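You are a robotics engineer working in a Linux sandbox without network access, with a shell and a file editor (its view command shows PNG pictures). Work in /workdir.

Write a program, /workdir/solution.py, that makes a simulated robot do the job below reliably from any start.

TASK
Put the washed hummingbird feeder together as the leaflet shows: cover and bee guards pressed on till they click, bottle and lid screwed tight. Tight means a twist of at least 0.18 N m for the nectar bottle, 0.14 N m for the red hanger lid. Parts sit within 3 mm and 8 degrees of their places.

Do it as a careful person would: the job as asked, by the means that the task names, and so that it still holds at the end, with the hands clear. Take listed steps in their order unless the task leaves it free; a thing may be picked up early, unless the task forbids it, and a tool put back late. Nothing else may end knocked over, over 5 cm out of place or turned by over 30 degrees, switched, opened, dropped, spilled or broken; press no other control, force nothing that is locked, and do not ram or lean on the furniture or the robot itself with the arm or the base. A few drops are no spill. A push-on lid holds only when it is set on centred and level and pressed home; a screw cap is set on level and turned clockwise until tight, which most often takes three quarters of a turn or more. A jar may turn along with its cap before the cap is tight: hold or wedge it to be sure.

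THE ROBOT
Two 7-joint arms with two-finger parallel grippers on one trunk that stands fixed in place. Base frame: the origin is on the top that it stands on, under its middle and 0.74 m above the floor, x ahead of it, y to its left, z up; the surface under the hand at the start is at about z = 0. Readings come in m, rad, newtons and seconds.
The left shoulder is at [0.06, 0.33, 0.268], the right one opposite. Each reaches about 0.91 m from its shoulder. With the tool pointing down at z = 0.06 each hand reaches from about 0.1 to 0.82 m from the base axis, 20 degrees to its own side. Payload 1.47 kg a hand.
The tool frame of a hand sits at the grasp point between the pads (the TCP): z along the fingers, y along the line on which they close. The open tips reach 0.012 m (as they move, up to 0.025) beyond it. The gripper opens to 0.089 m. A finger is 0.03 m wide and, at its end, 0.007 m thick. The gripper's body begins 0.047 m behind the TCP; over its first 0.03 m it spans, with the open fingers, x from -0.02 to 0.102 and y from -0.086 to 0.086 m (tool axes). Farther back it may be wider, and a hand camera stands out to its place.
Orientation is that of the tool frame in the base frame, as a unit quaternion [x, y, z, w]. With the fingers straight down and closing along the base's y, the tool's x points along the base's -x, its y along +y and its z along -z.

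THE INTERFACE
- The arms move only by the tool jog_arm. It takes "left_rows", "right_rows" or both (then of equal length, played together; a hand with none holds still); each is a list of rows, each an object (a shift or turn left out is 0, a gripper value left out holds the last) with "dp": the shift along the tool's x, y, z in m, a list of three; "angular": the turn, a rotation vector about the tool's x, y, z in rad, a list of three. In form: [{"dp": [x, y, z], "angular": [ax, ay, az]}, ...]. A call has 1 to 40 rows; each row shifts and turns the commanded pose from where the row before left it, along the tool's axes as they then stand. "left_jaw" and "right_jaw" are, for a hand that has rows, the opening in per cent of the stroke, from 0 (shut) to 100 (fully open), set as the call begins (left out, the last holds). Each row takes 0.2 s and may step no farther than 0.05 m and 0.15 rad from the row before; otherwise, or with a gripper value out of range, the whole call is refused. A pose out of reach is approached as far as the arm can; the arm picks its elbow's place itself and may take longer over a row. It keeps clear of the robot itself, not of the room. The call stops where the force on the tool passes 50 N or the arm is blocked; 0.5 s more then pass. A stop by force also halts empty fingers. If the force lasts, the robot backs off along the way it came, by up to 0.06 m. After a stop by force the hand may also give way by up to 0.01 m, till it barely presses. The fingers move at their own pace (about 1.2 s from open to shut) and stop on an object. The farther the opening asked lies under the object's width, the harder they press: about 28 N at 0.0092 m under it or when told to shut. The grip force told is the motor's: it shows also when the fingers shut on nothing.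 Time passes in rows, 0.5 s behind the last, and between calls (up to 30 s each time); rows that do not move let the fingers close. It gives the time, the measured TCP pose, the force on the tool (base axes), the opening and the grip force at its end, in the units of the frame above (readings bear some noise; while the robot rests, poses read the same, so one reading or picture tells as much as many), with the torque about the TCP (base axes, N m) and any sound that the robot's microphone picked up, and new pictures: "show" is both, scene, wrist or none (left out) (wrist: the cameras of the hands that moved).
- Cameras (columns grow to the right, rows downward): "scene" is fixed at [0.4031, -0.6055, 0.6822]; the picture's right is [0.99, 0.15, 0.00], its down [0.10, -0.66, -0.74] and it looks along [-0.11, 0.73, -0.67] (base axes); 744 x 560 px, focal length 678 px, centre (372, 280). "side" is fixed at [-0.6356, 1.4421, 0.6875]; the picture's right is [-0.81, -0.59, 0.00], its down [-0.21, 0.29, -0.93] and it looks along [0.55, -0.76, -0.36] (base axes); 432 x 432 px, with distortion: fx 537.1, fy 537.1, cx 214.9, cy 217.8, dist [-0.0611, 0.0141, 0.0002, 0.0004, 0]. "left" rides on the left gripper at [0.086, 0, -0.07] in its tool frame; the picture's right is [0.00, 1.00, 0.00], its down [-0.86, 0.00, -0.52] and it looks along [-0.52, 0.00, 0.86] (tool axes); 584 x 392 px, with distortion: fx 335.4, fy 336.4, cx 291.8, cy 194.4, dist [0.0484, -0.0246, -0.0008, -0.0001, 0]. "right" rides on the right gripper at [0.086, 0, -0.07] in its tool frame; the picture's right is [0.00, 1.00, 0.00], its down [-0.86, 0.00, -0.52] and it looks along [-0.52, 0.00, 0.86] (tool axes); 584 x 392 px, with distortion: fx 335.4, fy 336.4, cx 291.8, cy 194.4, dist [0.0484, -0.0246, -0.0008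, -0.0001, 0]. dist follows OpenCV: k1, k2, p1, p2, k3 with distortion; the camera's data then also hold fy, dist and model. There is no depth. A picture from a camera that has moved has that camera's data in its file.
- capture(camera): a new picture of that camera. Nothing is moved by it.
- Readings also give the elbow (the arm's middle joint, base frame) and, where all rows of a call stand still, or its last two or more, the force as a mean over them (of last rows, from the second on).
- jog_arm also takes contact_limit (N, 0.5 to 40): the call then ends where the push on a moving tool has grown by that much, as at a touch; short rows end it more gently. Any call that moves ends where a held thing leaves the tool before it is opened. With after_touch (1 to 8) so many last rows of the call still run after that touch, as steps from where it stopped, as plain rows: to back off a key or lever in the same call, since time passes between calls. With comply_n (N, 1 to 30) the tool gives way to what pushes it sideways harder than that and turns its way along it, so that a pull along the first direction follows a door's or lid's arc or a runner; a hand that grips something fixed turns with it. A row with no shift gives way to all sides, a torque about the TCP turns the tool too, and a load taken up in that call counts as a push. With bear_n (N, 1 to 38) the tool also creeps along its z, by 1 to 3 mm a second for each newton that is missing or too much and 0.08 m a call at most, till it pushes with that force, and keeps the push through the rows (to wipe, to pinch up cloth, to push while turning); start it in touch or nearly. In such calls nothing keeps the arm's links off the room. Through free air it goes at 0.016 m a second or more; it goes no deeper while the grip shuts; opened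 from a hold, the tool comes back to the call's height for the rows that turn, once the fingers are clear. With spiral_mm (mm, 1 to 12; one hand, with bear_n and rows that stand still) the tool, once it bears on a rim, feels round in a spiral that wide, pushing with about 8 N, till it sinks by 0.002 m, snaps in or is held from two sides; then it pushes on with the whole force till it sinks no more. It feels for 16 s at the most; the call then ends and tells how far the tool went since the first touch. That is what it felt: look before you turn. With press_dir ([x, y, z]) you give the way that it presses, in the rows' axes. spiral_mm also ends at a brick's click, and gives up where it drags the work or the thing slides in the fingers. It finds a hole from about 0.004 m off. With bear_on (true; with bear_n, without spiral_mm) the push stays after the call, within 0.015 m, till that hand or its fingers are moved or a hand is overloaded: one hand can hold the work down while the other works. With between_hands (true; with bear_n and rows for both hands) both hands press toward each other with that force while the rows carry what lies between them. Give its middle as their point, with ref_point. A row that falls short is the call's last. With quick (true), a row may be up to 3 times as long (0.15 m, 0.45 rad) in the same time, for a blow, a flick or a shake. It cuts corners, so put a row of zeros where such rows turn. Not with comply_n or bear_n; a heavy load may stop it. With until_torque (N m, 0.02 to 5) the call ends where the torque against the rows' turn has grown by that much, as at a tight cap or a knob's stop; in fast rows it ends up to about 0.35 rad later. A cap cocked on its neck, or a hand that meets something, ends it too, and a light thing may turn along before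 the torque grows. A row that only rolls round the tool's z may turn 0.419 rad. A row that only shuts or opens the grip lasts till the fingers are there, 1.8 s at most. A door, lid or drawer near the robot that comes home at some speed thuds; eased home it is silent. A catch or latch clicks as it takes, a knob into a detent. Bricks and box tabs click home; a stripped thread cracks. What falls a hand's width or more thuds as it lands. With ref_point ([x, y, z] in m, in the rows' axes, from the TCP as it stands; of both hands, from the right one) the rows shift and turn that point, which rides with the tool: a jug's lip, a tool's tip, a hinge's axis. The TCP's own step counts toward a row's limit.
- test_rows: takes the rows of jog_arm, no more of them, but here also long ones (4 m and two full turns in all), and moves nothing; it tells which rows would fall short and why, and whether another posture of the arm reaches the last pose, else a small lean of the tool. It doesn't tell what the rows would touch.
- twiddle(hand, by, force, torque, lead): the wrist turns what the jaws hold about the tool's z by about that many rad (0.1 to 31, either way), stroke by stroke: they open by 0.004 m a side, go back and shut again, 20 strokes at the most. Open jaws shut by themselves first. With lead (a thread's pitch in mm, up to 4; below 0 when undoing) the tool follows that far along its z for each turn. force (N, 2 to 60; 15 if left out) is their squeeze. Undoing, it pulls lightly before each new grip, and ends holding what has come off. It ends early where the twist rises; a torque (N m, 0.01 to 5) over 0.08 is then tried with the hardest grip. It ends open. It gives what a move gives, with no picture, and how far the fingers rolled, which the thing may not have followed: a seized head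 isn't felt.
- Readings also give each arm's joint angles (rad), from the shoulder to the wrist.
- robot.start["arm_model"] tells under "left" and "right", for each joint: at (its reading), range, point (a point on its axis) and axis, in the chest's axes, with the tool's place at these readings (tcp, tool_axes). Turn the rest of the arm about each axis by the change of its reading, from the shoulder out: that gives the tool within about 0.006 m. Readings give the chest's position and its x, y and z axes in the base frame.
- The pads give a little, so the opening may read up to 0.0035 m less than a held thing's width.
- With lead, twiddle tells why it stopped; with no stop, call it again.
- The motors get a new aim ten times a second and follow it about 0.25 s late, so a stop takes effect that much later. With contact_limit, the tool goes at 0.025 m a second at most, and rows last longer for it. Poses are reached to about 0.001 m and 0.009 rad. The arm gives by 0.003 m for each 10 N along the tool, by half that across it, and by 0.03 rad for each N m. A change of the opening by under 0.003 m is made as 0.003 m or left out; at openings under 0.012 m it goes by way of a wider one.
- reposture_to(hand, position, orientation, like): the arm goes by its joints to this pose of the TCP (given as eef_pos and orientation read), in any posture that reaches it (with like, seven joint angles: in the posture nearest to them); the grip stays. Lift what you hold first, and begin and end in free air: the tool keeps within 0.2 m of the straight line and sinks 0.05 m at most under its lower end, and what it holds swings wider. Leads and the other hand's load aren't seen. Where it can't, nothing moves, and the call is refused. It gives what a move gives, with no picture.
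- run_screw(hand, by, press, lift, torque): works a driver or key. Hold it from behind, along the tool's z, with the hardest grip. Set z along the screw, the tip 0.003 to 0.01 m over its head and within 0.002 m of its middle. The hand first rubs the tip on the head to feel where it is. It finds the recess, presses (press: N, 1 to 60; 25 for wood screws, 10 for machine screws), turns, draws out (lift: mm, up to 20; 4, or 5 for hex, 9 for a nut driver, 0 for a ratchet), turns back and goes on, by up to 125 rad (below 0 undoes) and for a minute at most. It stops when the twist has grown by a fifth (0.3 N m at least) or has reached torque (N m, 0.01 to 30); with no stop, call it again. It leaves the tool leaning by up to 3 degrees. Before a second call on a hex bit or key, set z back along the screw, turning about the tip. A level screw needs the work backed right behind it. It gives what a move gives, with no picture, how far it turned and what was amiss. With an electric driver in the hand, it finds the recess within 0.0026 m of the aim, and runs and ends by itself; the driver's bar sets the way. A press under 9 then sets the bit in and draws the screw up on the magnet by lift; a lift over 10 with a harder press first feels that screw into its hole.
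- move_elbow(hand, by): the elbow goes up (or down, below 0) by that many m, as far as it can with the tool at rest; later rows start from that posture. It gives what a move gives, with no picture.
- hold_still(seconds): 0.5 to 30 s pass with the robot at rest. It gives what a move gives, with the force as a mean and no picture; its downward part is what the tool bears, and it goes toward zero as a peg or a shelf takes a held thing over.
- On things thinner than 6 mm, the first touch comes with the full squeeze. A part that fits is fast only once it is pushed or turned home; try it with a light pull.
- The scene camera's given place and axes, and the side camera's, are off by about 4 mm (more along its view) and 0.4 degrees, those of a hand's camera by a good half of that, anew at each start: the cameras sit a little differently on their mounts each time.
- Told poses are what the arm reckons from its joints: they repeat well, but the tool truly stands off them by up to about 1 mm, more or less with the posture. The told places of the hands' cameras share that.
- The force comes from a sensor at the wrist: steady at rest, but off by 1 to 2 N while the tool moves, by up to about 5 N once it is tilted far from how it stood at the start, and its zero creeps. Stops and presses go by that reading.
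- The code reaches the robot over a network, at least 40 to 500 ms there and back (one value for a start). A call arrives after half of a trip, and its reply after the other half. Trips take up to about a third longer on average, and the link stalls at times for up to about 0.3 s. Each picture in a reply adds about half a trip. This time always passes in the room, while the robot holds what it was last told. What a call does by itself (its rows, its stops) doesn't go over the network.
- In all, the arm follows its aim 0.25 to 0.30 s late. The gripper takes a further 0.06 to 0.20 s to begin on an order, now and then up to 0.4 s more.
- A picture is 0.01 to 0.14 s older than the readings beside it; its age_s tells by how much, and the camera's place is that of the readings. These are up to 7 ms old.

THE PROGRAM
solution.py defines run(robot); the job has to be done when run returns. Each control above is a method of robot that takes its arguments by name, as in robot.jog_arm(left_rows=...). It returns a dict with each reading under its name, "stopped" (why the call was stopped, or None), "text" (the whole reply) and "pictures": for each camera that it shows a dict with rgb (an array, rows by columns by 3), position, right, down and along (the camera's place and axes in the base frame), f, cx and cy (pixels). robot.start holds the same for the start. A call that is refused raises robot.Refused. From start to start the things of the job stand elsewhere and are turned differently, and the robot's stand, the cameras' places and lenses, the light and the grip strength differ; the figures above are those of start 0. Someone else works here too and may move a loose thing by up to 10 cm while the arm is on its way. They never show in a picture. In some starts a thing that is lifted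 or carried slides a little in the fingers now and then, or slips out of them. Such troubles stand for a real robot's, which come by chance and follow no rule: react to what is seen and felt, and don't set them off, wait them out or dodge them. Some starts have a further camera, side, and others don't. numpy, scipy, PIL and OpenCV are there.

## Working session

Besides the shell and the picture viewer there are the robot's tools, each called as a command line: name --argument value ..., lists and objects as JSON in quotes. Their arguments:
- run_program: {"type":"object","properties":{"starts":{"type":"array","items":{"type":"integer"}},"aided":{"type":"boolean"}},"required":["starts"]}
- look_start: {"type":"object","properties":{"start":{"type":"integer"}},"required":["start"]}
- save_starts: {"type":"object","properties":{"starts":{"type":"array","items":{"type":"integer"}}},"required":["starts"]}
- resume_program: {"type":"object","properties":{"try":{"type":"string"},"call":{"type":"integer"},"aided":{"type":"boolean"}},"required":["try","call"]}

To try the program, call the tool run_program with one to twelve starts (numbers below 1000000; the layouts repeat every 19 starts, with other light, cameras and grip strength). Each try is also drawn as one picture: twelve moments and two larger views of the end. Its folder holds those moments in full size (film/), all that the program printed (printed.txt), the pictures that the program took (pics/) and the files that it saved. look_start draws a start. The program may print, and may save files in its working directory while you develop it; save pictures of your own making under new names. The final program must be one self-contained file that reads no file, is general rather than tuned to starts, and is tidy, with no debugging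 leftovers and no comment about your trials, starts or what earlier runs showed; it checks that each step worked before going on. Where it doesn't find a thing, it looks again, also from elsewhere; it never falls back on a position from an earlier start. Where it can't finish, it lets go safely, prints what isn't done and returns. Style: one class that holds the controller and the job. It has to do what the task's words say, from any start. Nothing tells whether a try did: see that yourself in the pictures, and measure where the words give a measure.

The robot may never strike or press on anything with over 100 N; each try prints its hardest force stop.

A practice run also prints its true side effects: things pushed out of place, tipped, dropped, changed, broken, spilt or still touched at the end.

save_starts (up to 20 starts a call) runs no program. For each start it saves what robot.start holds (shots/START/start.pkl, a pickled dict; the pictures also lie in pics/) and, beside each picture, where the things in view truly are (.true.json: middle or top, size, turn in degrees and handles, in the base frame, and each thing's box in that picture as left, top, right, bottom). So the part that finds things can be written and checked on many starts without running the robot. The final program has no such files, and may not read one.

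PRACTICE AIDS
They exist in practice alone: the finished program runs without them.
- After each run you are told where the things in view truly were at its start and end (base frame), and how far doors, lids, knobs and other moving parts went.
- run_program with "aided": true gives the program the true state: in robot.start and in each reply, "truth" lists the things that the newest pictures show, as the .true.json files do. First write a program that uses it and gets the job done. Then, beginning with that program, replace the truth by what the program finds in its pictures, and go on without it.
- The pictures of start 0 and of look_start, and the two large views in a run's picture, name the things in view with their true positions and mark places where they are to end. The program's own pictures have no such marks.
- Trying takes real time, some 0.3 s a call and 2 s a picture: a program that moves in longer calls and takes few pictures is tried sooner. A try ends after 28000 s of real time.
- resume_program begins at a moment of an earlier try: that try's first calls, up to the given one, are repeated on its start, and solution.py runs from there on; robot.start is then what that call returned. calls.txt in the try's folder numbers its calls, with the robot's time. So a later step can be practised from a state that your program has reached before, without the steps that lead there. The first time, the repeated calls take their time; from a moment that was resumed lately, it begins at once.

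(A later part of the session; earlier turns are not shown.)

```bash
cd /workdir && cat src/20_move* src/30_see*
```

```text
    # ------------------------------------------------------------------ motion

    def aim(self, hand):
        """The pose from which a tool's next rows count: the one last asked for, while that is known."""
        return self.aims.get(hand) or self.tool(hand)

    def jog(self, hand, pose=None, gap=None, step=0.03, swing=0.12, still=0, **options):
        """Move a tool straight to a pose, step by step; tell why it stopped, or None."""
        position, rotation = start = self.aim(hand)
        rows = []
        if pose is not None:
            shift, twist = pose[0] - position, rotation.T @ turn_between(rotation, pose[1])
            number = int(max(np.linalg.norm(shift) / step, np.linalg.norm(twist) / swing)) + 1
            rows = [dict(dp=((rotation @ turn(twist * k / number)).T @ shift / number).tolist(),
                         angular=(twist / number).tolist()) for k in range(number)]
        rows += [dict(dp=[0, 0, 0])] * max(still, not rows)
        if gap is not None:
            options[hand + "_jaw"] = float(np.clip(100 * gap / STROKE, 0, 100))
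        known = self.aims.pop(hand, None)
        for first in range(0, len(rows), 40):
            reply = self.call("jog_arm", **{hand + "_rows": rows[first:first + 40]}, **options)
            if reply["stopped"]:
                return reply["stopped"]
        if known and "bear_n" not in options and np.linalg.norm((pose or start)[0] - self.tool(hand)[0]) < 0.005:
            self.aims[hand] = pose or start
        return None

    def look(self, hand, pose=None, **options):
        """Move to a pose, if one is given, come to rest and take a picture."""
        self.jog(hand, pose, still=3, show="wrist", **options)
        return self.view(self.readings["pictures"][hand], hand)

    def swing(self, hand, joints):
        """Go by the joints to these angles, in shorter hops if need be; tell whether the arm got there."""
        position, rotation = pose = self.forward(hand, joints)[0]
        self.aims.pop(hand, None)
        try:
            reply = self.call("reposture_to", hand=hand, position=position.tolist(), like=joints.tolist(),
                              orientation=Rotation.from_matrix(rotation).as_quat().tolist())
        except self.robot.Refused:
            if np.abs(joints - self.joints(hand)).max() > 0.25:
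                return self.swing(hand, (self.joints(hand) + joints) / 2) and self.swing(hand, joints)
            self.jog(hand, pose, step=0.015)
            return is_close(self.tool(hand), pose, 0.015, 0.15)
        if reply["stopped"]:
            raise Setback(f"the {hand} arm was stopped on its way")
        self.aims[hand] = pose
        return True

    def align(self, hand, pose):
        """Close in on a pose from above till the tool stands right over it."""
        for above in (0.004, 0.002, 0):
            self.jog(hand, raised(pose, above), step=0.015, still=2)
            if apart(self.tool(hand)[0], pose[0]) < 0.0007:
                break
            self.aims.pop(hand, None)

    def lift(self, hand, by, **options):
        return self.jog(hand, raised(self.aim(hand), by), **options)

    def lower(self, hand, by, touch):
        """Go straight down, gently, till the tool touches with this force."""
        return self.lift(hand, -by, step=0.002, contact_limit=touch)

    # ------------------------------------------------------------------ travel

    def postures(self, hand, poses):
        """Joint angles, one set for each pose, in which the arm is clear of the room; or None."""
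        if any(np.linalg.norm(placed(pose, [0, 0, -0.247]) - self.shoulder(hand)) > 0.71 for pose in poses):
            return None
        now = self.joints(hand)
        stay = [(0, now)] * bool(np.linalg.norm(poses[0][0] - self.tool(hand)[0]) < 0.12 and abs(now[2]) < 1.6)
        for swivel, near in stay + [(swivel, None) for swivel in (0, 0.5, -0.5, 1.0, -1.0, 1.5, -1.5)]:
            found = []
            for pose in poses:
                joints = self.solve(hand, pose, swivel, found[-1] if found else near)
                if joints is None or abs(joints[5]) < 0.3 or (found and np.abs(joints - found[-1]).max() > 1.2):
                    break
                tool, arm = self.arm_balls(hand, joints)
                own = np.r_[arm, self.hand_balls(tool, STROKE)]
                if min(self.arm_room(arm), self.leeway(hand, joints, own)) < 0.012:
                    break
                found.append(joints)
            else:
                return found
        return None

    @staticmethod
    def sweep(first, second):
        """Postures close together along the way by the joints from one posture to another."""
        length = np.abs(second - first) @ [0.7, 0.7, 0.5, 0.6, 0.25, 0.3, 0.12]
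        return np.linspace(first, second, int(length / 0.025) + 2)

    def detours(self, hand, joints):
        """Postures above this one or drawn back from it."""
        position, rotation = self.forward(hand, joints)[0]
        out = azimuth(position - self.shoulder(hand))
        found = [self.solve(hand, (position + by * UP, rotation), near=joints) for by in (0.05, 0.12, 0.25)]
        for reach, height in ((0.45, 0.2), (0.3, 0.2), (0.45, 0.38), (0.36, 0.5)):
            back = self.solve(hand, (self.shoulder(hand) * [1, 1, 0] + reach * level(out) + height * UP, heading(out)))
            found.append(None if back is None else np.r_[back[:6], joints[6]])
        return [joints for joints in found if joints is not None]

    def route(self, hand, goal, avoid=None):
        """Postures through which an arm reaches a goal without touching anything, or None."""
        def room(joints):
            spare = self.passage(hand, joints)
            return spare if avoid is None else min(spare, self.between(self.robot_balls(hand, joints), avoid))

        @lru_cache(maxsize=None)
        def passable(first, second):
            way = self.sweep(stops[first], stops[second])
            ends = [room(way[0]) if first == 0 else np.inf, room(way[-1]) if second == 1 else np.inf]
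            steps = np.arange(len(way))
            needed = np.minimum(ends[0] + 0.002 * (steps - 1), ends[1] + 0.002 * (steps[::-1] - 1)).clip(max=0.02)
            return all(room(way[index]) >= needed[index] for index in np.argsort(np.abs(steps - len(way) / 2) % 4))

        stops = [self.joints(hand), goal]
        if passable(0, 1):
            return [goal]
        stops += self.detours(hand, stops[0]) + self.detours(hand, goal)
        ways = [(0, *between, 1) for length in (1, 2) for between in permutations(range(2, len(stops)), length)]
        ways.sort(key=lambda way: sum(np.linalg.norm(stops[a] - stops[b]) + 0.2 for a, b in zip(way, way[1:])))
        for way in ways:
            if all(passable(*leg) for leg in zip(way, way[1:])):
                return [stops[index] for index in way[1:]]
        return None

    def follow(self, hand, route):
        """Go through postures in hops short enough for the arm to keep to the checked way."""
        for goal in route:
            start = self.joints(hand)
            hops = int(np.abs(goal - start)[:6].max() / 1.0) + 1
            for joints in np.linspace(start, goal, hops + 1)[1:]:
                if not self.swing(hand, joints):
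                    self.barred[hand] += [joints, goal]
                    raise Setback(f"the {hand} arm finds no way")

    def parking(self, hand, balls):
        """The route, empty if none is needed, that takes an arm well clear of these balls; or None."""
        def clear(joints):
            own = self.robot_balls(hand, joints)
            return min(self.between(own[3:], balls), 1.7 * self.between(own[:3], balls))

        now, outward, options = self.joints(hand), np.sign(self.shoulder(hand)[1]), []
        if clear(now) > 0.05:
            return []
        for angle, (reach, height) in product(range(-30, 121, 30), ((0.33, 0.3), (0.33, 0.5), (0.55, 0.45))):
            out = outward * angle * DEGREE
            spot = self.shoulder(hand) * [1, 1, 0] + reach * level(out) + height * UP
            for joints in self.postures(hand, [(spot, heading(out))]) or ():
                joints = np.r_[joints[:6], now[6] / 2]
                if self.passage(hand, joints) > 0.025 and clear(joints) > 0.02:
                    options.append((100 * max(0.09 - clear(joints), 0) + abs(angle - 55) / 50 + height, joints))
        other = self.robot_balls(other_hand(hand))
        routes = (self.route(hand, joints, other) for _, joints in sorted(options, key=lambda option: option[0])[:5])
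        return next(filter(None, routes), None)

    def plans(self, options, gap, skip=(), margin=0.001):
        """Those of these (cost, hand, tool poses) that are free and in reach, the cheapest first."""
        ranked = []
        for cost, hand, poses in options:
            hands = [self.hand_balls(pose, gap) for pose in poses]
            room = min(min(self.room(balls, skip), self.between(balls[-len(HAND):], self.stand) - 0.015)
                       for balls in hands)
            twist = np.linalg.norm(turn_between(self.tool(hand)[1], poses[0][1]))
            if room > margin:
                ranked.append((cost + 0.1 * twist + 60 * max(0.012 - room, 0) + 300 * max(-room, 0), hand, poses))
        for _, hand, poses in sorted(ranked, key=lambda option: option[0]):
            postures = self.postures(hand, poses)
            if postures:
                yield SimpleNamespace(hand=hand, poses=poses, postures=postures)

    def choose(self, plans):
        """The first of these plans for which both arms find their ways, or None."""
        for plan in islice(plans, 20):
            hand, now = plan.hand, self.joints(plan.hand)
            plan.route = [] if np.abs(plan.postures[0] - now).max() < 0.15 else self.route(hand, plan.postures[0])
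            if plan.route is None:
                continue
            stops = [now, *plan.route, *plan.postures]
            way = [joints for leg in zip(stops, stops[1:]) for joints in self.sweep(*leg)[::-2]]
            plan.parking = self.parking(other_hand(hand), np.vstack([self.robot_balls(hand, joints) for joints in way]))
            if plan.parking is not None:
                return plan
            # If the other arm cannot make way, there may be a way round it.
            other = self.robot_balls(other_hand(hand))
            if all(self.between(self.robot_balls(hand, joints), other) > 0.03 for joints in plan.postures):
                plan.parking, plan.route = [], self.route(hand, plan.postures[0], other)
                if plan.route:
                    return plan
        return None

    def travel(self, plan):
        """Bring an arm to the first posture of a plan, once the other one is out of its way."""
        self.follow(other_hand(plan.hand), plan.parking)
        self.follow(plan.hand, plan.route)

    # ----------------------------------------------------------------- cameras

    def view(self, picture, hand=None):
        """A picture with its camera's pose, and a mask of what the own fingers hide."""
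        axes = np.array([picture["right"], picture["down"], picture["along"]], float).T
        view = SimpleNamespace(
            rgb=np.asarray(picture["rgb"], np.float32), hand=hand,
            camera=(np.array(picture["position"], float), Rotation.from_matrix(axes).as_matrix()),
            focal=np.array([picture["f"], picture.get("fy", picture["f"])]),
            centre=np.array([picture["cx"], picture["cy"]]),
            lens=np.array(picture.get("dist", np.zeros(5)), float))
        view.hidden = np.zeros(view.rgb.shape[:2], np.uint8)
        if hand:
            view.tool = self.tool(hand)[0], view.camera[1] @ MOUNT[1].T
            view.gap = self.gap(hand)
            view.camera = chained(view.tool, self.mounts[hand])
            for side in (1, -1):
                pad = np.array([0, view.gap / 2, tip_depth(view.gap)])
                for box in (grid((-0.016, 0.016), (0, 0.009), (0, -0.06)),
                            grid((-0.016, 0.016), (0, 0.016), (-0.015, -0.06)),
                            np.r_[grid((-0.02, 0.02), (0, 0.02), (-0.03,)), grid((-0.02, 0.02), (0, 0.05), (-0.06,))]):
                    self.hide(view, placed(view.tool, (box + pad) * [1, side, 1]))
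        return view

    def hide(self, view, points):
        """Mask the part of a picture that a convex solid covers."""
        pixels = self.project(view, points)
        pixels = pixels[np.isfinite(pixels).all(axis=1)]
        if len(pixels) > 2:
            corners = cv2.convexHull(np.round(pixels).astype(np.int32))
            cv2.fillConvexPoly(view.hidden, corners, 1)
            cv2.polylines(view.hidden, [corners], True, 1, 5)

    def without(self, view, parts):
        """A picture with these parts masked as well."""
        bare = SimpleNamespace(**{**vars(view), "hidden": view.hidden.copy()})
        for part in parts:
            self.hide(bare, placed(part.pose, bulk_points(part.kind)))
        return bare

    @staticmethod
    def project(view, points):
        """The pixels of points; not a number for points behind the camera."""
        x, y, z = np.moveaxis((np.asarray(points) - view.camera[0]) @ view.camera[1], -1, 0)
        z = np.where(z > 0.01, z, np.nan)
        x, y = x / z, y / z
        square = np.minimum(x * x + y * y, 1.5)
        k1, k2, p1, p2, k3 = view.lens
        stretch = 1 + square * (k1 + square * (k2 + square * k3))
        return view.centre + view.focal * np.stack([
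            x * stretch + 2 * p1 * x * y + p2 * (square + 2 * x * x),
            y * stretch + 2 * p2 * x * y + p1 * (square + 2 * y * y)], axis=-1)

    @staticmethod
    def unproject(view, pixels, height):
        """Where the rays through pixels meet the level plane at this height."""
        matrix = np.r_[np.c_[np.diag(view.focal), view.centre], [UP]]
        flat = cv2.undistortPoints(np.array(pixels, float).reshape(-1, 1, 2), matrix, view.lens)[:, 0]
        rays = np.c_[flat, np.ones(len(flat))] @ view.camera[1].T
        return view.camera[0] + rays * ((height - view.camera[0][2]) / rays[:, 2])[:, None]

    @staticmethod
    def sample(image, pixels):
        pixels = np.nan_to_num(pixels, nan=-9.0)
        return map_coordinates(image, [pixels[..., 1], pixels[..., 0]], order=1, mode="nearest")

    def shows(self, view, pixels):
        """Which pixels lie in the picture and are not masked."""
        pixels = np.nan_to_num(pixels, nan=-9.0)
        inside = ((pixels > 3) & (pixels < np.array(view.hidden.shape[::-1]) - 4)).all(axis=-1)
        return inside & (self.sample(view.hidden, pixels) == 0)

    # ---------------------------------------------------------------- outlines

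    def contour(self, view, points):
        """Points along the outline of a convex solid, their outward normals in the
        picture, and a function that tells how far outside it any pixels lie."""
        pixels = self.project(view, points)
        if not np.isfinite(pixels).all():
            return np.zeros((0, 3)), np.zeros((0, 2)), lambda others: np.full(len(others), np.inf)
        first = cv2.convexHull(pixels.astype(np.float32), returnPoints=False)[:, 0]
        second = np.roll(first, -1)
        sides = pixels[second] - pixels[first]
        lengths = np.linalg.norm(sides, axis=1) + 1e-9
        normals = sides[:, ::-1] * [1, -1] / lengths[:, None]
        normals *= np.sign(np.sum(normals * (pixels[first] - pixels.mean(axis=0)), axis=1))[:, None]
        ends = np.cumsum(lengths)
        along = np.linspace(0, ends[-1], int(np.clip(ends[-1] / 3, 20, 160)), endpoint=False)
        side = np.searchsorted(ends, along)
        share = ((ends[side] - along) / lengths[side])[:, None]
        offsets = np.sum(normals * pixels[first], axis=1)
        return (points[first[side]] * share + points[second[side]] * (1 - share), normals[side],
                lambda others: (others @ normals.T - offsets).max(axis=1))

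    def outline(self, view, kind, pose):
        """The points where a part borders on its ground, and normals that leave the part."""
        looks, found = LOOKS[kind], []
        for name, sign in (("solids", 1), ("holes", -1)):
            contours = [self.contour(view, placed(pose, points)) for points in looks.get(name, ())]
            for own in contours:
                pixels = self.project(view, own[0])
                bare = np.ones(len(pixels), bool)
                for other in contours:
                    if other is not own:
                        bare &= sign * other[2](pixels) > -0.1
                found.append((own[0][bare], sign * own[1][bare]))
        for points, sign in looks.get("rims", ()):
            own = self.contour(view, placed(pose, points))
            found.append((own[0], sign * own[1]))
        points, normals = (np.vstack(column) for column in zip(*found))
        return points, normals

    def edges(self, image, pixels, normals, reach):
        """How far along each normal the image falls most steeply, and how steeply."""
        steps = np.arange(-reach - 1.5, reach + 1.6, 0.5)
        line = pixels[:, None] + steps[:, None] * normals[:, None]
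        across = normals[:, None, ::-1] * [0.8, -0.8]
        profile = sum(self.sample(image, line + k * across) for k in (-1, 0, 1)) / 3
        fall = np.maximum(profile[:, :-3] + profile[:, 1:-2] - profile[:, 2:-1] - profile[:, 3:], 0) / 2
        steps = steps[1:-2] + 0.25
        best = np.argmax((fall * np.exp(-0.5 * (steps / reach) ** 2))[:, 1:-1], axis=1) + 1
        before, peak, after = (fall[np.arange(len(pixels)), best + k] for k in (-1, 0, 1))
        between = np.clip(0.5 * (before - after) / np.minimum(before - 2 * peak + after, -1e-6), -1, 1)
        return steps[best] + 0.5 * between, peak

    def match(self, view, image, outline, pose, spread, reach, contrast=6.0, grain=1.0):
        """Shift and turn a pose till its outline lies on the edges of the image.

        spread tells how far it may be off along and about the base axes, reach how
        far the edges may lie, in grains of so many pixels. The result holds the
        pose, the share of the outline that is in sight and the share of that which
        lies on an edge.
        """
        spread, moved = np.array(spread, float), np.zeros(6)
        result = SimpleNamespace(pose=pose, seen=0.0, quality=0.0, contrast=0.0)
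        for radius in (reach, max(reach * 0.6, 2), max(reach * 0.3, 2), 2, 1.5):
            points, normals = outline(pose)
            pixels = self.project(view, points)
            shown = self.shows(view, pixels)
            if shown.sum() < 8:
                return result
            points, normals, pixels = points[shown], normals[shown], pixels[shown]
            offsets, strength = self.edges(image, pixels, grain * normals, radius)
            motions = [*np.eye(3), *(np.cross(axis, points - pose[0]) for axis in np.eye(3))]
            slopes = np.array([np.sum((self.project(view, points + 1e-4 * motion) - pixels) * normals, axis=1)
                               for motion in motions]).T * 1e4 * spread / grain
            step = np.zeros(6)
            for width in np.geomspace(radius, max(0.4, radius / 5), 6):
                weights = np.clip(strength / (2 * contrast), 0, 1) ** 2 / (1 + ((offsets - slopes @ step) / width) ** 2)
                weighted = slopes.T * weights
                step = np.linalg.solve(weighted @ slopes + 2 * np.eye(6), weighted @ offsets - 2 * moved)
            moved += step
            pose = pose[0] + (step * spread)[:3], turn((step * spread)[3:]) @ pose[1]
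        good = (np.abs(offsets - slopes @ step) < 1.0) & (strength > contrast)
        return SimpleNamespace(pose=pose, seen=shown.mean(), quality=good.mean(), contrast=np.median(strength))

    def fit(self, view, kind, pose, within=0.004, spread=None):
        """Match a part of this kind that lies within some distance of a pose."""
        if spread is None:
            spread = [0.02, 0.02, 0, 0, 0, 0.5 if kind == "flower" or abs(pose[1][2, 2]) < 0.99 else 0]
        scale = view.focal[0] / np.linalg.norm(middle(pose, kind) - view.camera[0])
        grain = max(1.0, 0.0005 * scale)
        return self.match(view, view.rgb @ np.float32(LOOKS[kind]["colour"]), lambda at: self.outline(view, kind, at),
                          pose, spread, max(2.5, within * scale / grain), LOOKS[kind].get("contrast", 6), grain)

    def darkness(self, view, kind, pose):
        """How much darker than its rim the bore is that a part in this pose shows; 0 if it shows none."""
        toward = (view.camera[0] - pose[0]) @ pose[1][:, 2] / np.linalg.norm(view.camera[0] - pose[0])
        for radius, height, side in LOOKS[kind].get("bores", ()):
            if side * toward > 0.3:
                points = placed(pose, rings((0.55 * radius, height), (radius + 1.7, height), points=12))
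                bore, rim = np.split(self.sample(view.rgb[..., 1], self.project(view, points)) + 1, 2)
                return max(1 - np.percentile(bore, 70) / np.percentile(rim, 20), -0.2)
        return 0.0

    def calibrate(self, view):
        """The camera's true place on its hand as the open fingers show it, and the match's quality."""
        bare = SimpleNamespace(**{**vars(view), "hidden": 0 * view.hidden, "camera": MOUNT})
        pad = np.array([0, view.gap / 2, tip_depth(view.gap)])
        sides = [(side, (np.linspace(*edge) + pad) * [1, side, 1]) for side in (1, -1) for edge in FINGER_EDGES]

        def outline(pose):
            normals = []
            for side, points in sides:
                pixels = self.project(bare, placed(pose, np.r_[points, [(pad + [0, 0.004, -0.01]) * [1, side, 1]]]))
                normal = (pixels[-2] - pixels[0])[::-1] * [1, -1]
                normal *= np.sign(normal @ (pixels[0] - pixels[-1])) / np.linalg.norm(normal)
                normals += [normal] * len(points)
            return placed(pose, np.vstack([points for _, points in sides])), np.array(normals)

        black = -16 * np.sqrt(view.rgb.mean(axis=2))
        found = max((self.match(bare, black, outline, (shift, np.eye(3)), [0.01] * 3 + [0.008] * 3, 14)
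                     for shift in grid((-0.003, 0.003), (-0.003, 0.003), (0,))), key=lambda match: match.quality)
        return chained(inverse(found.pose), MOUNT), found.quality

    def port_marks(self, view, pose, tops=PORTS):
        """Correct the cover's pose by the dark holes in its ports; None if too few show."""
        scale = view.focal[0] / np.linalg.norm(placed(pose, tops).mean(axis=0) - view.camera[0])
        red = view.rgb[..., 0]
        disc = cv2.getStructuringElement(cv2.MORPH_ELLIPSE, (int(0.004 * scale) | 1,) * 2)
        pits = cv2.morphologyEx(red, cv2.MORPH_BLACKHAT, disc)
        smooth = cv2.GaussianBlur(pits, (0, 0), 0.0007 * scale) * (1 - view.hidden)
        trials = [(pose[0] + shift, pose[1] @ turn(angle * UP))
                  for angle in np.arange(-45, 45, 1.0) * DEGREE
                  for shift in grid((-0.001, 0, 0.001), (-0.001, 0, 0.001), (0,))]
        pixels = self.project(view, np.array([placed(trial, tops) for trial in trials]))
        pose = trials[int(np.argmax((np.sqrt(self.sample(smooth, pixels)) * self.shows(view, pixels)).sum(axis=1)))]
        size = int(0.0022 * scale) + 1
        window = np.stack(np.meshgrid(*[np.arange(-size, size + 0.1, 0.5)] * 2), axis=-1).reshape(-1, 2)
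        marks = {}
        for index, top in enumerate(placed(pose, tops)):
            pixel = self.project(view, top)
            if not self.shows(view, pixel + window).all():
                continue
            depths = self.sample(smooth, pixel + window)
            if depths.max() > 18:
                pixels = pixel + window[np.argmax(depths)] + window
                weights = np.maximum(self.sample(pits, pixels) - 0.5 * depths.max(), 0) + 1e-9
                mark = self.unproject(view, weights @ pixels / weights.sum(), top[2])[0]
                if apart(mark, top) < 0.0015:
                    marks[index] = mark
        if len(marks) < 2:
            return None
        seen, model = np.array(list(marks.values())), placed(pose, tops[list(marks)])
        arms, targets = model - model.mean(axis=0), seen - seen.mean(axis=0)
        twist = turn(np.arctan2(np.cross(arms, targets)[:, 2].sum(), np.sum(arms * targets)) * UP)
        pose = seen.mean(axis=0) + twist @ (pose[0] - model.mean(axis=0)), twist @ pose[1]
        return SimpleNamespace(pose=pose, marks=marks,
                               error=np.abs(placed(pose, tops[list(marks)]) - seen).max())
```

```bash
cd /workdir && cat src/40_find*
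```

```text
    # ---------------------------------------------------------- finding things

    def screen(self, view):
        """Mask what the robot, its loads and the leaflet hide of the table."""
        balls = [self.stand] + [self.robot_balls(hand) for hand in HANDS if hand != view.hand]
        circle = rings((1200, 0), points=10)
        for *centre, radius in np.vstack(balls):
            ray = centre - view.camera[0]
            facing = Rotation.align_vectors([ray], [UP])[0].as_matrix()
            if ray @ view.camera[1][:, 2] > 0.3 * np.linalg.norm(ray):
                self.hide(view, placed((centre, facing), circle * max(radius, 0.01)))
        for part in filter(None, self.held.values()):
            for piece in PERCH_PIECES if part.kind == "perch" else [bulk_points(part.kind)]:
                self.hide(view, placed(self.carried(part), piece))
        if self.leaflet is not None:
            foot = grid((-1.05, 1.05), (-1.1, 1), (0,)) * LEAFLET
            top = grid((-1.05, 1.05), (0.4,), (1.04,)) * LEAFLET
            corners = placed(self.leaflet, np.r_[foot, top])
            self.hide(view, np.vstack([np.linspace(first, second, 12) for first in corners for second in corners]))
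        return view

    def overhead(self, view, image, height, cell):
        """An image laid onto the map at this height, and the cells that it shows."""
        xs, ys = (np.arange(0, size, cell) + corner for corner, size in zip(MAP_CORNER, MAP_SIZE))
        points = np.stack(np.broadcast_arrays(xs[:, None], ys, height), axis=-1)
        pixels = np.nan_to_num(self.project(view, points), nan=-9.0).clip(-9, 9999).astype(np.float32)
        return (cv2.remap(image, pixels, None, cv2.INTER_LINEAR),
                cv2.remap(1 - view.hidden, pixels, None, cv2.INTER_NEAREST) > 0)

    def find_leaflet(self, views):
        """The leaflet's pose by its red drawings on white paper, and the votes for it."""
        cell, spots = 0.008, on_sheet(RED_SPOTS + BLANK_SPOTS)
        layers = [0] * len(spots)
        for view in views:
            rgb = cv2.GaussianBlur(view.rgb, (0, 0), 1)
            logs = np.log(rgb + 8)
            span = view.focal[0] * 0.01 / max(np.linalg.norm(view.camera[0] - [0.5, 0, 0.1]), 0.4)
            red = cv2.GaussianBlur(np.clip((logs[..., 0] - logs[..., 1:].max(axis=2) - 0.2) / 0.3, 0, 1), (0, 0), span)
            blue = logs[..., 2] - np.median(logs[..., 2])
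            pale = np.clip(2.5 - np.ptp(logs, axis=2) / 0.15, 0, 1) * np.clip(blue / 0.4 + 0.5, 0, 1)
            drawn = np.minimum(np.sqrt(red) * cv2.GaussianBlur(pale, (0, 0), 3 * span) / 0.35, 1)
            for index, spot in enumerate(spots):
                image, bias = (drawn, 0.3) if index < len(RED_SPOTS) else (pale * (1 - red) ** 2, 0.8)
                laid, shown = self.overhead(view, image, spot[2], cell)
                layers[index] = layers[index] + (laid - bias) * shown
        most, pose = -np.inf, None
        for yaw in np.arange(0, 360, 2) * DEGREE:
            votes = sum(np.roll(layer, np.round(-spot[:2] / cell).astype(int), (0, 1))
                        for layer, spot in zip(layers, spots @ turn(yaw * UP).T))
            peak = np.unravel_index(np.argmax(votes), votes.shape)
            if votes[peak] > most:
                most, pose = votes[peak], (np.r_[MAP_CORNER + cell * np.array(peak), 0], turn(yaw * UP))
        return pose, most

    def refine_leaflet(self, view):
        sheet = on_sheet(list(product(np.linspace(-210, 210, 9), np.linspace(0, 300, 7))))
        found = self.match(view, view.rgb[..., 2], lambda at: self.contour(view, placed(at, sheet))[:2],
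                           self.leaflet, [0.004, 0.004, 0, 0, 0, 0.04], 9, contrast=12)
        if found.quality * found.seen > 0.2:
            self.leaflet = found.pose

    def blobs(self, view, kinds):
        """Kinds and places of whatever has the colour and size of one of these kinds, the plainest first."""
        cell, plane = 0.0025, 0.012
        laid, shown = self.overhead(view, np.log(cv2.GaussianBlur(view.rgb, (0, 0), 0.8) + 8), plane, cell)
        shown = shown.astype(np.float32)
        radii = np.hypot(*np.mgrid[-35:36, -35:36]) * cell
        for kind in kinds:
            inner, outer, height, least = BLOBS[kind]
            tint, means, sure = laid @ np.float32(LOOKS[kind]["colour"]) * shown, [], shown > 0
            for low, high in (inner, outer):
                ring = np.float32((radii >= low) & (radii <= high))
                cover = cv2.filter2D(shown, -1, ring / ring.sum(), borderType=cv2.BORDER_CONSTANT)
                total = cv2.filter2D(tint, -1, ring / ring.sum(), borderType=cv2.BORDER_CONSTANT)
                means.append(total / np.maximum(cover, 0.1))
                sure &= cover > 0.5
            excess = (means[0] - means[1]) * sure
            peaks = np.argwhere((excess > least) & (excess == maximum_filter(excess, int(2 * outer[1] / cell))))
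            spots = np.c_[MAP_CORNER + cell * peaks, np.full(len(peaks), plane)]
            spots += (spots - view.camera[0]) * (plane - height) / (view.camera[0][2] - plane)
            reach = cdist(spots[:, :2], [self.shoulder(hand)[:2] for hand in HANDS]).min(axis=1)
            strengths = excess[tuple(peaks.T)] * (reach < 0.95) * (self.from_leaflet(spots) > -0.02)
            for index in np.argsort(-strengths)[:COUNT[kind] + 4]:
                if strengths[index] > 0:
                    yield kind, spots[index] * [1, 1, 0]

    def rail(self, view):
        """The match of the perch's green rail, by which the feeder shows whatever is on it."""
        cell, logs = 0.0025, np.log(cv2.GaussianBlur(view.rgb, (0, 0), 0.8) + 8)
        green = np.clip((logs[..., 1] - logs[..., ::2].mean(axis=2)) / 0.25, 0, 1)
        laid, shown = self.overhead(view, green, 0.006, cell)
        beside = np.abs(np.hypot(*np.mgrid[-40:41, -40:41]) * cell - 0.0824)
        votes = cv2.filter2D(laid * shown, -1, np.float32((beside < 0.003) - 0.5 * (np.abs(beside - 0.011) < 0.003)))
        peak = np.unravel_index(np.argmax(votes), votes.shape)
        return self.fit(view, "rail", (np.r_[MAP_CORNER + cell * np.array(peak), 0], np.eye(3)), 0.004)

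    def fit_unturned(self, view, kind, spot):
        """Match a part near a spot, however it is turned; one that was lost may also have toppled."""
        def merit(found):
            return found.quality + 0.6 * self.darkness(view, kind, found.pose) - doubt * is_toppled(kind, found.pose)

        doubt = max(np.linalg.norm(spot - view.camera[0]) - 0.15, 0.05)
        within, matches = 0.003 + 0.1 * BULK[kind][0][0] + 0.005 * (kind == "bottle"), []
        for tilt in RESTS.get(kind, (0,))[:None if kind in self.missed else 1]:
            yaws = range(0, 360, 30) if tilt % 180 else (0, 24, 48) if kind == "flower" else (0,)
            poses = [resting(kind, spot, tipped(yaw * DEGREE, tilt * DEGREE)) for yaw in yaws]
            rough = sorted((self.fit(view, kind, pose, within) for pose in poses), key=merit)
            matches += rough[-1:] + [self.fit(view, kind, found.pose, within) for found in rough[-3:]]
        return max(matches, key=merit)

    def credible(self, view, kind, found):
        """Whether a match is good enough to be taken for a part."""
        if kind == "flower":
            return found.seen > 0.55 and found.quality > 0.7 and found.contrast > 35
        if kind == "guard":
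            pixels = self.project(view, placed(found.pose, rings((5.5, 7), points=12)))
            red, green, blue = (np.median(self.sample(view.rgb[..., channel], pixels)) for channel in range(3))
            if min(red, green) < 1.35 * blue or green < 0.5 * red:
                return False
        return found.seen > 0.5 and found.quality > (0.45 if kind in ("basin", "perch", "cover") else 0.56)

    @staticmethod
    def sure(part):
        return part.trust > 0.5 and part.blur < 0.008

    def lacks(self, kind):
        """Whether any part of this kind is not accounted for, or cannot be taken where it is."""
        return sum(part.kind == kind and (part.fitted or self.sure(part) and part.awkward < 2)
                   for part in self.parts) < COUNT[kind]

    def loose(self, kind):
        return [part for part in self.parts if part.kind == kind and not part.fitted]

    def fitted(self, kind):
        return [part for part in self.parts if part.kind == kind and part.fitted]

    def anchor(self):
        """The part by which the feeder is known: its uppermost large one."""
        return next((parts[0] for parts in map(self.fitted, ("cover", "perch", "basin")) if parts), None)

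    def feeder(self):
        """The feeder's pose: the middle of its underside, with x toward a port."""
        anchor = self.anchor()
        return anchor.pose[0] * [1, 1, 0], anchor.pose[1]

    def relocate(self, part, pose):
        """Note where a part is; the feeder moves as one."""
        motion = chained(pose, inverse(part.pose))
        for other in self.parts:
            if part.fitted and other.fitted:
                other.pose = chained(motion, other.pose)
        part.pose = pose

    def forget(self, part):
        self.missed[part.kind] = middle(self.carried(part), part.kind)
        self.parts.remove(part)
        self.held = {hand: None if load is part else load for hand, load in self.held.items()}

    def notice(self, view):
        """Bring the list of parts up to date with a picture."""
        self.screen(view)
        anchor, sighted = self.anchor(), []
        built = [part for part in self.parts if part.fitted and self.fitted("perch")]
        if built:
            found = self.rail(view)
            if found.quality > 0.35 and found.seen > 0.25:
                found.pose = raised(found.pose, anchor.pose[0][2])
                self.enter(view, anchor.kind, found, anchor)
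        busy = Counter(part.kind for part in built + list(filter(None, self.held.values())))
        for kind, spot in self.blobs(self.without(view, built), [kind for kind in BLOBS if busy[kind] < COUNT[kind]]):
            if all(apart(spot, middle(part.pose, part.kind)) > 0.8 * BULK[part.kind][0][0] + 0.005
                   for part in built + sighted):
                found = self.fit_unturned(view, kind, spot)
                if self.credible(view, kind, found):
                    sighted.append(self.enter(view, kind, found, anchor if kind == "basin" else None))
        for part in list(self.parts):
            if part not in sighted and part not in self.held.values() and not part.fitted:
                self.review(view, part)

    def review(self, view, part):
        """Correct or drop the entry of a part that a picture ought to show as it is known, but does not."""
        blur = self.blur(view, part.pose)
        known = self.fit(view, part.kind, part.pose, part.blur + blur)
        if known.seen > 0.5 and known.quality < 0.6 and blur < 1.5 * part.blur + 0.006:
            found = self.fit_unturned(view, part.kind, middle(part.pose, part.kind))
            if found.quality > max(known.quality + 0.2, 0.7) and self.credible(view, part.kind, found):
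                self.enter(view, part.kind, found, part)
            elif known.quality < 0.3 and known.seen > 0.9:
                self.forget(part)

    @staticmethod
    def blur(view, pose):
        """How far off a place may be that this picture tells; a fixed camera may look on at a slant."""
        distance = np.linalg.norm(pose[0] - view.camera[0])
        return 0.012 * distance if view.hand else 0.012 * distance ** 2 / view.camera[0][2] + 0.005

    def enter(self, view, kind, found, part=None):
        """Enter a sighting in the list, as a known part's or a new one's."""
        def offset(part):
            return apart(middle(part.pose, kind), spot)

        blur, spot = self.blur(view, found.pose), middle(found.pose, kind)
        part = part or min((part for part in self.loose(kind) if part not in self.held.values()
                            and offset(part) < 1.2 * BULK[kind][0][0] + part.blur + blur), key=offset, default=None)
        if part is None:
            part = SimpleNamespace(number=next(self.numbers), kind=kind, pose=found.pose, fitted=False,
                                   blur=blur, trust=0.0, awkward=0, tight=False,
                                   grip=None, in_hand=None, gripped=None, load=0.0)
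            self.parts.append(part)
        if blur <= 1.3 * part.blur or offset(part) > blur + part.blur:
            self.relocate(part, (found.pose[0], found.pose[1] if kind in RESTS else part.pose[1]))
            part.blur = blur
        part.trust = max(part.trust, found.quality - 10 * blur)
        return part

    def inspect(self, spot, turned=0.0):
        """Look at a spot from a hand high over it; give the picture, or None if no hand can take one."""
        options = []
        for hand, tilt, aside, distance in product(HANDS, (30, 15, 45, 0, 60), (0, 0.7, -0.7, 1.5, -1.5), (0.45, 0.33)):
            rotation = heading(azimuth(spot - self.shoulder(hand)) + aside + turned, tilt * DEGREE)
            position = spot - distance * (rotation @ MOUNT[1])[:, 2] - rotation @ MOUNT[0]
            cost = abs(tilt - 30) / 100 + abs(aside) / 5 - distance + 2 * bool(self.held[hand])
            options.append((cost + apart(spot, self.shoulder(hand)), hand, [(position, rotation)]))
        plan = self.choose(self.plans(options, STROKE, margin=0.04))
        if plan is None:
            return None
        self.travel(plan)
        view = self.open_look(plan.hand)
        self.refine_leaflet(view)
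        self.notice(view)
        return view

    def open_look(self, hand, pose=None):
        """Take a picture, with an empty hand wide open; its fingers then show how the camera sits."""
        if self.held[hand]:
            return self.look(hand, pose)
        if self.gap(hand) < STROKE - 0.003:
            self.jog(hand, gap=STROKE)
        view = self.look(hand, pose)
        self.adjust_mount(view)
        return view

    def adjust_mount(self, view):
        """Work out anew how a camera sits on its hand, from this picture and the best earlier ones."""
        mount, quality = self.calibrate(view)
        known = self.calibrations[view.hand]
        known.append((quality, *mount[0], *turn_between(MOUNT[1], mount[1])))
        best = np.median([entry[1:] for entry in known if entry[0] > max(known)[0] - 0.12], axis=0)
        self.mounts[view.hand] = best[:3], turn(best[3:]) @ MOUNT[1]
        view.camera = chained(view.tool, self.mounts[view.hand])

    def scene(self):
        return self.view(self.call("capture", camera="scene")["pictures"]["scene"])

    def search(self, done, near, within=2.0):
        """Look over the table, twice if need be, till something is done: first where a missing
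        part seems to be, then outward from a spot."""
        if not done():
            self.notice(self.scene())
        for turned in (0.0, 1.2):
            spots = grid(np.arange(0, 0.95, 0.07), np.arange(-0.7, 0.71, 0.07), (0.01,))
            reach = cdist(spots[:, :2], [self.shoulder(hand)[:2] for hand in HANDS]).min(axis=1)
            spots = spots[(reach > 0.08) & (reach < 0.9) & (self.from_leaflet(spots) > 0.01)
                          & (np.linalg.norm(spots - near, axis=1) < within)]
            while len(spots) and not done():
                leads = [part.pose[0] for part in sorted(self.parts, key=lambda part: -part.trust)
                         if self.lacks(part.kind) and not self.sure(part) and cdist([part.pose[0]], spots).min() < 0.06]
                first = leads[0] if leads else spots[np.argmin(np.linalg.norm(spots - near, axis=1))]
                distances = np.linalg.norm(spots - first, axis=1)
                view = self.inspect(first if leads else spots[distances < 0.18].mean(axis=0), turned)
                unseen = distances > 0.08
                if view is not None:
                    patches = self.project(view, spots[:, None] + rings((30, 0), points=4))
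                    unseen &= ~self.shows(view, patches).all(axis=1)
                    if not done():
                        self.notice(self.scene())
                spots = spots[unseen]
        return done()

    def orient(self):
        """Find the leaflet, which stands at the back of the work place; if it does not show well, look round."""
        for hand in HANDS:
            self.adjust_mount(self.first_views[hand])
        views = [self.screen(view) for view in self.first_views.values()]
        pose, votes = self.find_leaflet(views)
        for hand in HANDS * 3:
            if votes > 9.5:
                break
            (position, rotation), joints = self.tool(hand), self.joints(hand)
            roll = turn(-1.3 * np.sign(joints[6]) * self.forward(hand, joints)[2][6])
            views.append(self.screen(self.look(hand, (np.r_[position[:2], 0.38], roll @ rotation))))
            pose, votes = self.find_leaflet(views)
        self.note_leaflet(pose)
        for view in views:
            self.refine_leaflet(view)
        for view in views["side" in self.first_views:]:
            self.notice(view)

    def survey(self):
        """Find the parts; where they lie tells how far the table reaches."""
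        if self.search(lambda: not any(map(self.lacks, COUNT)), self.leaflet[0] / 2):
            self.parts = [part for kind, number in COUNT.items() for part in sorted(
                filter(self.sure, self.loose(kind)), key=lambda part: -part.trust)[:number]]
        self.tabletop = [*(part.pose[0] for part in filter(self.sure, self.parts)),
                         *placed(self.leaflet, grid((-1, 1), (0,), (0,)) * LEAFLET),
                         *(spot for hand in HANDS for spot in (self.shoulder(hand), self.first_views[hand].tool[0]))]
```

```bash
cd /workdir && cat src/50_hold*
```

```text
    # ------------------------------------------------------ taking and putting

    def holder(self, part):
        return next((hand for hand in HANDS if self.held[hand] is part), None)

    def carried(self, part):
        """Where a part is now, be it in a hand or not."""
        hand = self.holder(part)
        return chained(self.tool(hand), part.in_hand) if hand else part.pose

    def builders(self, spot, spare=0.0):
        """The hands that can do all the work on a feeder at this spot, or that much off it."""
        def able(hand):
            out = azimuth(spot - self.shoulder(hand))
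            return 0.26 + spare < apart(spot, self.shoulder(hand)) < 0.65 - spare and all(
                self.postures(hand, [(spot + aside * level(out) + height * UP, heading(out))])
                for aside, height in ((-0.041 - spare, 0.06), (0.041 + spare, 0.13), (spare, 0.24)))

        return [hand for hand in HANDS if able(hand)]

    @staticmethod
    def grasps(kind, pose, purpose):
        """Tool poses that grip a part, each with a cost, in order to "fit" it to the feeder,
        to "right" it where it has toppled, or just to "move" it from an awkward place."""
        grip, own, foot = grip_for(kind, pose), azimuth(pose[1][:, 0]), azimuth(-pose[1][:, 2])
        if purpose == ("fit" if is_toppled(kind, pose) else "right"):
            return
        if kind == "bottle":
            fitting = purpose == "fit"
            ways = product((0,), (45, 38, 52), (0,)) if fitting else product((0, np.pi), (0, 20, 40, -20), (0, 15, -15))
            for about, tilt, roll in ways:
                rotation = turn(roll * DEGREE * level(foot)) @ heading(foot + about, tilt * DEGREE)
                position = placed(pose, [0, 0, 0.08 if fitting else 0.068]) - 0.008 * rotation[:, 2]
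                yield (abs(tilt - 45 * fitting) + 2 * abs(roll)) / 50, (position, rotation)
            return
        first, step = dict(cover=(own + np.pi / 4, 90), flower=(own + np.pi / 2, 36)).get(
            kind, (0, 7.5 if purpose == "move" else 15))
        if is_toppled(kind, pose):
            first, step = (0, 15) if pose[1][2, 2] < -0.9 else (foot, 360 if purpose == "right" else 180)
            if (kind, purpose) == ("guard", "move"):
                step = 15
        tilts = dict(fit=(0,), right=(55,) if kind == "flower" else (55, 45), move=(0, 12, 22, 33, 45, 55))[purpose]
        aside = dict(perch=0.0577, basin=0.0545).get(kind, 0)
        for yaw, tilt, side in product(first + np.arange(0, 360, step) * DEGREE, tilts, (1, -1) if aside else (1,)):
            rotation, tips = heading(yaw, tilt * DEGREE), [0, 0, tip_depth(grip.width + 0.006 * (kind == "seal"))]
            spot = middle(pose, kind) * [1, 1, 0] + side * aside * rotation[:, 1] + grip.tips * UP
            if kind == "lid" and is_toppled(kind, pose):
                spot, tips = middle(pose, kind), [0, 0, 0.008]
            elif tilt:
                tips[0] = -0.015
                spot -= 0.0024 / np.tan(2 * tilt * DEGREE) * level(yaw)
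                spot[2] = 0.0012 if grip.tips < 0.003 else grip.tips
            yield abs(tilt - tilts[0]) / 50, (spot - rotation @ tips, rotation)

    def grasp_plans(self, part, hands, purpose, pose=None):
        """Plans for gripping a part. A grip that has been tried before ranks lower; where none was
        found before, the fingers may use up the margins that things are given. A small part in an
        awkward place is approached along the fingers, and any other from above."""
        pose = pose or part.pose
        grip, options = grip_for(part.kind, pose), []
        for (cost, tool), hand in product(self.grasps(part.kind, pose, purpose), hands):
            cost += abs(apart(tool[0], self.shoulder(hand)) - 0.45) + 0.5 * apart(tool[0], self.tool(hand)[0])
            cost += 0.3 * sum(is_close(tool, tried, 0.01, 0.1) for tried in self.grips_tried)
            way = -tool[1][:, 2] if purpose == "move" and BULK[part.kind][0][0] < 0.02 else UP
            options.append((cost, hand, [stood_off(tool, grip.over), raised(tool, 0.02, way), tool]))
        return self.plans(options, grip.open, [part], -0.005 if part.awkward and purpose == "move" else 0.001)

    def measure(self, view, part):
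        """Measure a loose part in a near picture."""
        self.notice(view)
        if part not in self.parts:
            raise Setback(f"the {part.kind} is no longer where it was")
        found = self.fit(view, part.kind, part.pose, 0.003)
        if found.quality < 0.35:
            self.forget(part)
            raise Setback(f"the {part.kind} does not show where it was")
        part.pose, part.blur = found.pose, self.blur(view, found.pose)
        if part.kind == "cover":
            marks = self.port_marks(view, part.pose)
            part.pose = marks.pose if marks else part.pose

    def approach(self, part, hands, purpose):
        """Bring a hand over a part, till a look shows that it is well placed to grip it."""
        plan = self.choose(self.grasp_plans(part, hands, purpose))
        for _ in range(6):
            if plan is None:
                return None
            hand = plan.hand
            self.travel(plan)
            self.measure(self.open_look(hand, plan.poses[0]), part)
            plan = (self.choose(self.grasp_plans(part, [hand], purpose))
                    or self.choose(self.grasp_plans(part, hands, purpose)))
            if plan and plan.hand == hand and is_close(self.tool(hand), plan.poses[0], 0.018, 0.4):
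                return plan
        raise Setback(f"the hand does not get lined up with the {part.kind}")

    def pick(self, part, hands, purpose):
        """Take a loose part and lift it; tell whether any of these hands has a grip on it."""
        plan = self.approach(part, hands, purpose)
        if plan is None:
            return False
        hand, grip, hold = plan.hand, grip_for(part.kind, part.pose), chained(inverse(part.pose), plan.poses[-1])
        self.jog(hand, plan.poses[0], gap=grip.open)
        way = (plan.poses[1][0] - plan.poses[2][0]) / 0.02
        above = 0.055 if part.kind == "bottle" else BULK[part.kind][-1][2] + 0.012 / way[2]
        view = self.look(hand, raised(plan.poses[-1], above, way), step=0.015)
        found = self.fit(view, part.kind, part.pose, 0.003)
        if found.quality < 0.3 or apart(found.pose[0], part.pose[0]) > 0.004:
            raise Setback(f"the {part.kind} has moved")
        part.pose = found.pose
        tool = chained(part.pose, hold)
        self.grips_tried.append(tool)
        self.align(hand, raised(tool, above - 0.008, way))
        self.jog(hand, tool, step=0.004, still=2, contact_limit=6)
        if (self.tool(hand)[0] - tool[0]) @ way > 0.0025:
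            raise Setback(f"the fingers do not get down to the {part.kind}")
        self.jog(hand, gap=grip.shut)
        view = self.look(hand)
        if abs(self.gap(hand) - grip.width) > min(0.003, 0.5 * grip.width):
            self.forget(part)
            raise Setback(f"the fingers did not get hold of the {part.kind}")
        part.in_hand = chained(inverse(view.tool), part.pose)
        if part.kind not in ("perch", "basin"):
            part.in_hand[0][1] = 0
        found = self.fit(view, part.kind, chained(view.tool, part.in_hand), 0.002)
        if found.quality > 0.5 and part.kind != "seal":
            part.in_hand = chained(inverse(view.tool), found.pose)
        self.held[hand], part.grip, part.gripped = part, grip, view
        self.jog(hand, raised(tool, 0.02, way), step=0.01)
        if not self.check_hold(self.look(hand, stood_off(tool, grip.over), step=0.015), part) and purpose == "fit":
            raise Setback(f"the {part.kind} has slid in the fingers")
        return True

    def sighted_hold(self, view, part):
        """How a large part sits in the fingers: as it was known to, unless a picture clearly shows otherwise."""
        def fit(pose):
            return self.fit(own, part.kind, pose, 0.003, spread)

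        own = SimpleNamespace(**{**vars(view), "camera": chained(inverse(view.tool), view.camera)})
        spread = [0.01, 0.0005, 0.01, 0.005, 0.15, 0.005] if part.kind == "bottle" else [0.003] * 3 + [0.05] * 3
        kept = self.fit(own, part.kind, part.in_hand, 0.001, [0.0001] * 3 + [0.001] * 3)
        best = near = fit(part.in_hand)
        for _ in range(3 * (part.kind == "bottle" or best.quality < 0.45)):
            slides = [(shift, turn([0, angle, 0])) for shift in grid((-0.004, 0.004), (0,), (-0.004, 0.004))
                      for angle in (-0.09, 0.09)]
            best = max([best] + [fit(chained(slide, best.pose)) for slide in slides], key=lambda found: found.quality)
        for found in (near, best):
            if found.quality > kept.quality + 0.12:
                kept = found
        return kept

    def steadiness(self, view, part):
        """How well a held part's edges lie where they lay when it was gripped, less how well they do elsewhere."""
        def ridges(picture):
            slopes = np.linalg.norm(np.gradient(cv2.GaussianBlur(np.sqrt(picture.rgb), (0, 0), 1), axis=0), axis=2)
            slopes = slopes / (slopes + 0.3)
            return slopes - cv2.blur(slopes, (1, 13))

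        own = SimpleNamespace(**{**vars(view), "hidden": 0 * view.hidden})
        self.hide(own, placed(self.carried(part), bulk_points(part.kind)))
        area, shifts = own.hidden > view.hidden, np.arange(-25, 26)
        before, now = ridges(part.gripped)[area], ridges(view)
        likeness = np.array([np.corrcoef(before, np.roll(now, shift, axis=0)[area])[0, 1] for shift in shifts])
        return likeness[np.abs(shifts) < 3].max() - likeness[np.abs(shifts) > 3].max()

    def check_hold(self, view, part):
        """See how a part now sits in the fingers; tell whether that is known well enough to fit it."""
        part.load = self.load(view.hand)
        if part.kind not in ("perch", "basin", "bottle"):
            return self.steadiness(view, part) > -0.05
        found = self.sighted_hold(view, part)
        if found.quality > 0.45:
            part.in_hand = found.pose
        return found.quality > 0.35

    def release(self, hand, gap):
        part, self.held[hand] = self.held[hand], None
        part.pose = chained(self.tool(hand), part.in_hand)
        self.jog(hand, gap=gap)

    def free_spots(self, part, radius):
        """Spots on the table, among the things on it, that have this much room round them."""
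        spots = grid(np.arange(0.1, 0.8, 0.02), np.arange(-0.6, 0.6, 0.02), (0.004,))
        spots = spots[Delaunay(np.array(self.tabletop)[:, :2]).find_simplex(spots[:, :2]) >= 0]
        stand = cdist(spots[:, :2], self.stand[self.stand[:, 2] < 0.15, :2]).min(axis=1)
        room = np.min([self.from_parts(spots, [part]), self.from_leaflet(spots) - 0.04, stand - 0.13], axis=0)
        if part.kind != "basin":
            room = np.minimum(room, np.linalg.norm(spots - self.feeder()[0], axis=1) - 0.09)
        return spots[room > radius] * [1, 1, 0]

    def over_spot(self, part, spot, rotation):
        """The tool pose in which a held part, turned so, or else the hand, is about to touch the table at a spot."""
        tool = chained(resting(part.kind, spot, rotation), inverse(part.in_hand))
        balls = self.hand_balls(tool, part.grip.width)
        return raised(tool, max(0, *(balls[:, 3] + 0.009 * (balls[:, 3] > 0.015) - balls[:, 2])))

    def put_down(self, part, spots, suits, righting=False):
        """Set a held part down as it lay, or else turned over, on the first of these spots that suits."""
        hand, grip, rotation = self.holder(part), part.grip, part.pose[1]
        if righting:
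            rotation = turn(-RIGHTING[part.kind] * DEGREE * part.gripped.tool[1][:, 1]) @ rotation
        for spot in spots:
            # A part that ends up on its side is best taken again with its underside facing away from the arm.
            out, options = level(azimuth(spot - self.shoulder(hand))), []
            for turned in (turn(yaw * UP) @ rotation for yaw in np.arange(0, 360, 30) * DEGREE):
                tool = self.over_spot(part, spot, turned)
                options.append((0.5 * turned[:, 2] @ out, hand, [raised(tool, grip.over), tool]))
            plan = self.choose(plan for plan in self.plans(options, grip.open, margin=0.008)
                               if suits(settled(part.kind, chained(plan.poses[-1], part.in_hand))))
            if plan:
                break
        else:
            raise Setback(f"there is no free spot for the {part.kind}")
        self.travel(plan)
        self.check_hold(self.look(hand, plan.poses[0]), part)
        self.jog(hand, raised(plan.poses[-1], 0.02), step=0.015)
        self.lower(hand, 0.024, 3)
        self.release(hand, grip.open)
        self.lift(hand, grip.over, step=0.015)
        part.pose, part.blur = settled(part.kind, part.pose), 0.007
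        if righting:
            self.forget(part)

    def set_aside(self, part, righting=False):
        """Put a held part where it can be taken well for what comes next."""
        def cost(spot):
            reach = min(max(abs(apart(spot, self.shoulder(hand)) - 0.46), 0.13) for hand in hands)
            return apart(spot, here) + 3 * reach + 2 * max(0.28 - spot[0], 0)

        def suits(pose):
            purpose = "right" if is_toppled(part.kind, pose) else "fit"
            return self.choose(islice(self.grasp_plans(part, hands, purpose, pose), 4))

        hands, here = self.builders(self.feeder()[0]) or HANDS, middle(self.carried(part), part.kind)
        radius = 0.06 if part.kind == "bottle" else 0.04 if righting else BULK[part.kind][0][0]
        spots = [spot for margin in (0.03, 0.012)
                 for spot in sorted(self.free_spots(part, radius + margin), key=cost)[:40]]
        self.put_down(part, spots, suits, righting)

    def find(self, kind):
        """The likeliest loose part of a kind. Any that is missing is looked for, on the feeder too."""
        def complete():
            return not self.lacks(kind)

        near = self.missed.get(kind, self.leaflet[0])
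        for diagonal in (0, 1) if self.fitted("cover") else ():
            if self.search(complete, near, 0.3 if apart(near, self.seat()) < 0.2 else 2.0):
                break
            before = self.seat()
            self.shed(diagonal)
            near = (before + self.seat()) / 2
        self.search(complete, near)
        if not self.loose(kind):
            raise Setback(f"no {kind} is to be seen")
        site = self.seat() if self.anchor() else self.leaflet[0]
        return max(self.loose(kind), key=lambda part: (
            min(part.trust, 0.6) - 0.1 * apart(part.pose[0], site) - part.awkward))

    def fetch(self, kind):
        """Take a part of this kind so that it can be fitted; it may first have to be righted or moved."""
        for _ in range(8):
            part = self.find(kind)
            if self.pick(part, self.builders(self.feeder()[0]) or HANDS, "fit"):
                return part
            if self.pick(part, HANDS, "right"):
                self.set_aside(part, righting=True)
            elif self.pick(part, HANDS, "move"):
                self.set_aside(part)
            else:
                part.awkward += 1
                self.missed[kind] = middle(part.pose, kind)
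                self.inspect(part.pose[0])
                raise Setback(f"the {kind} is out of reach")
        raise Setback(f"there is no room to grip the {kind}")
```

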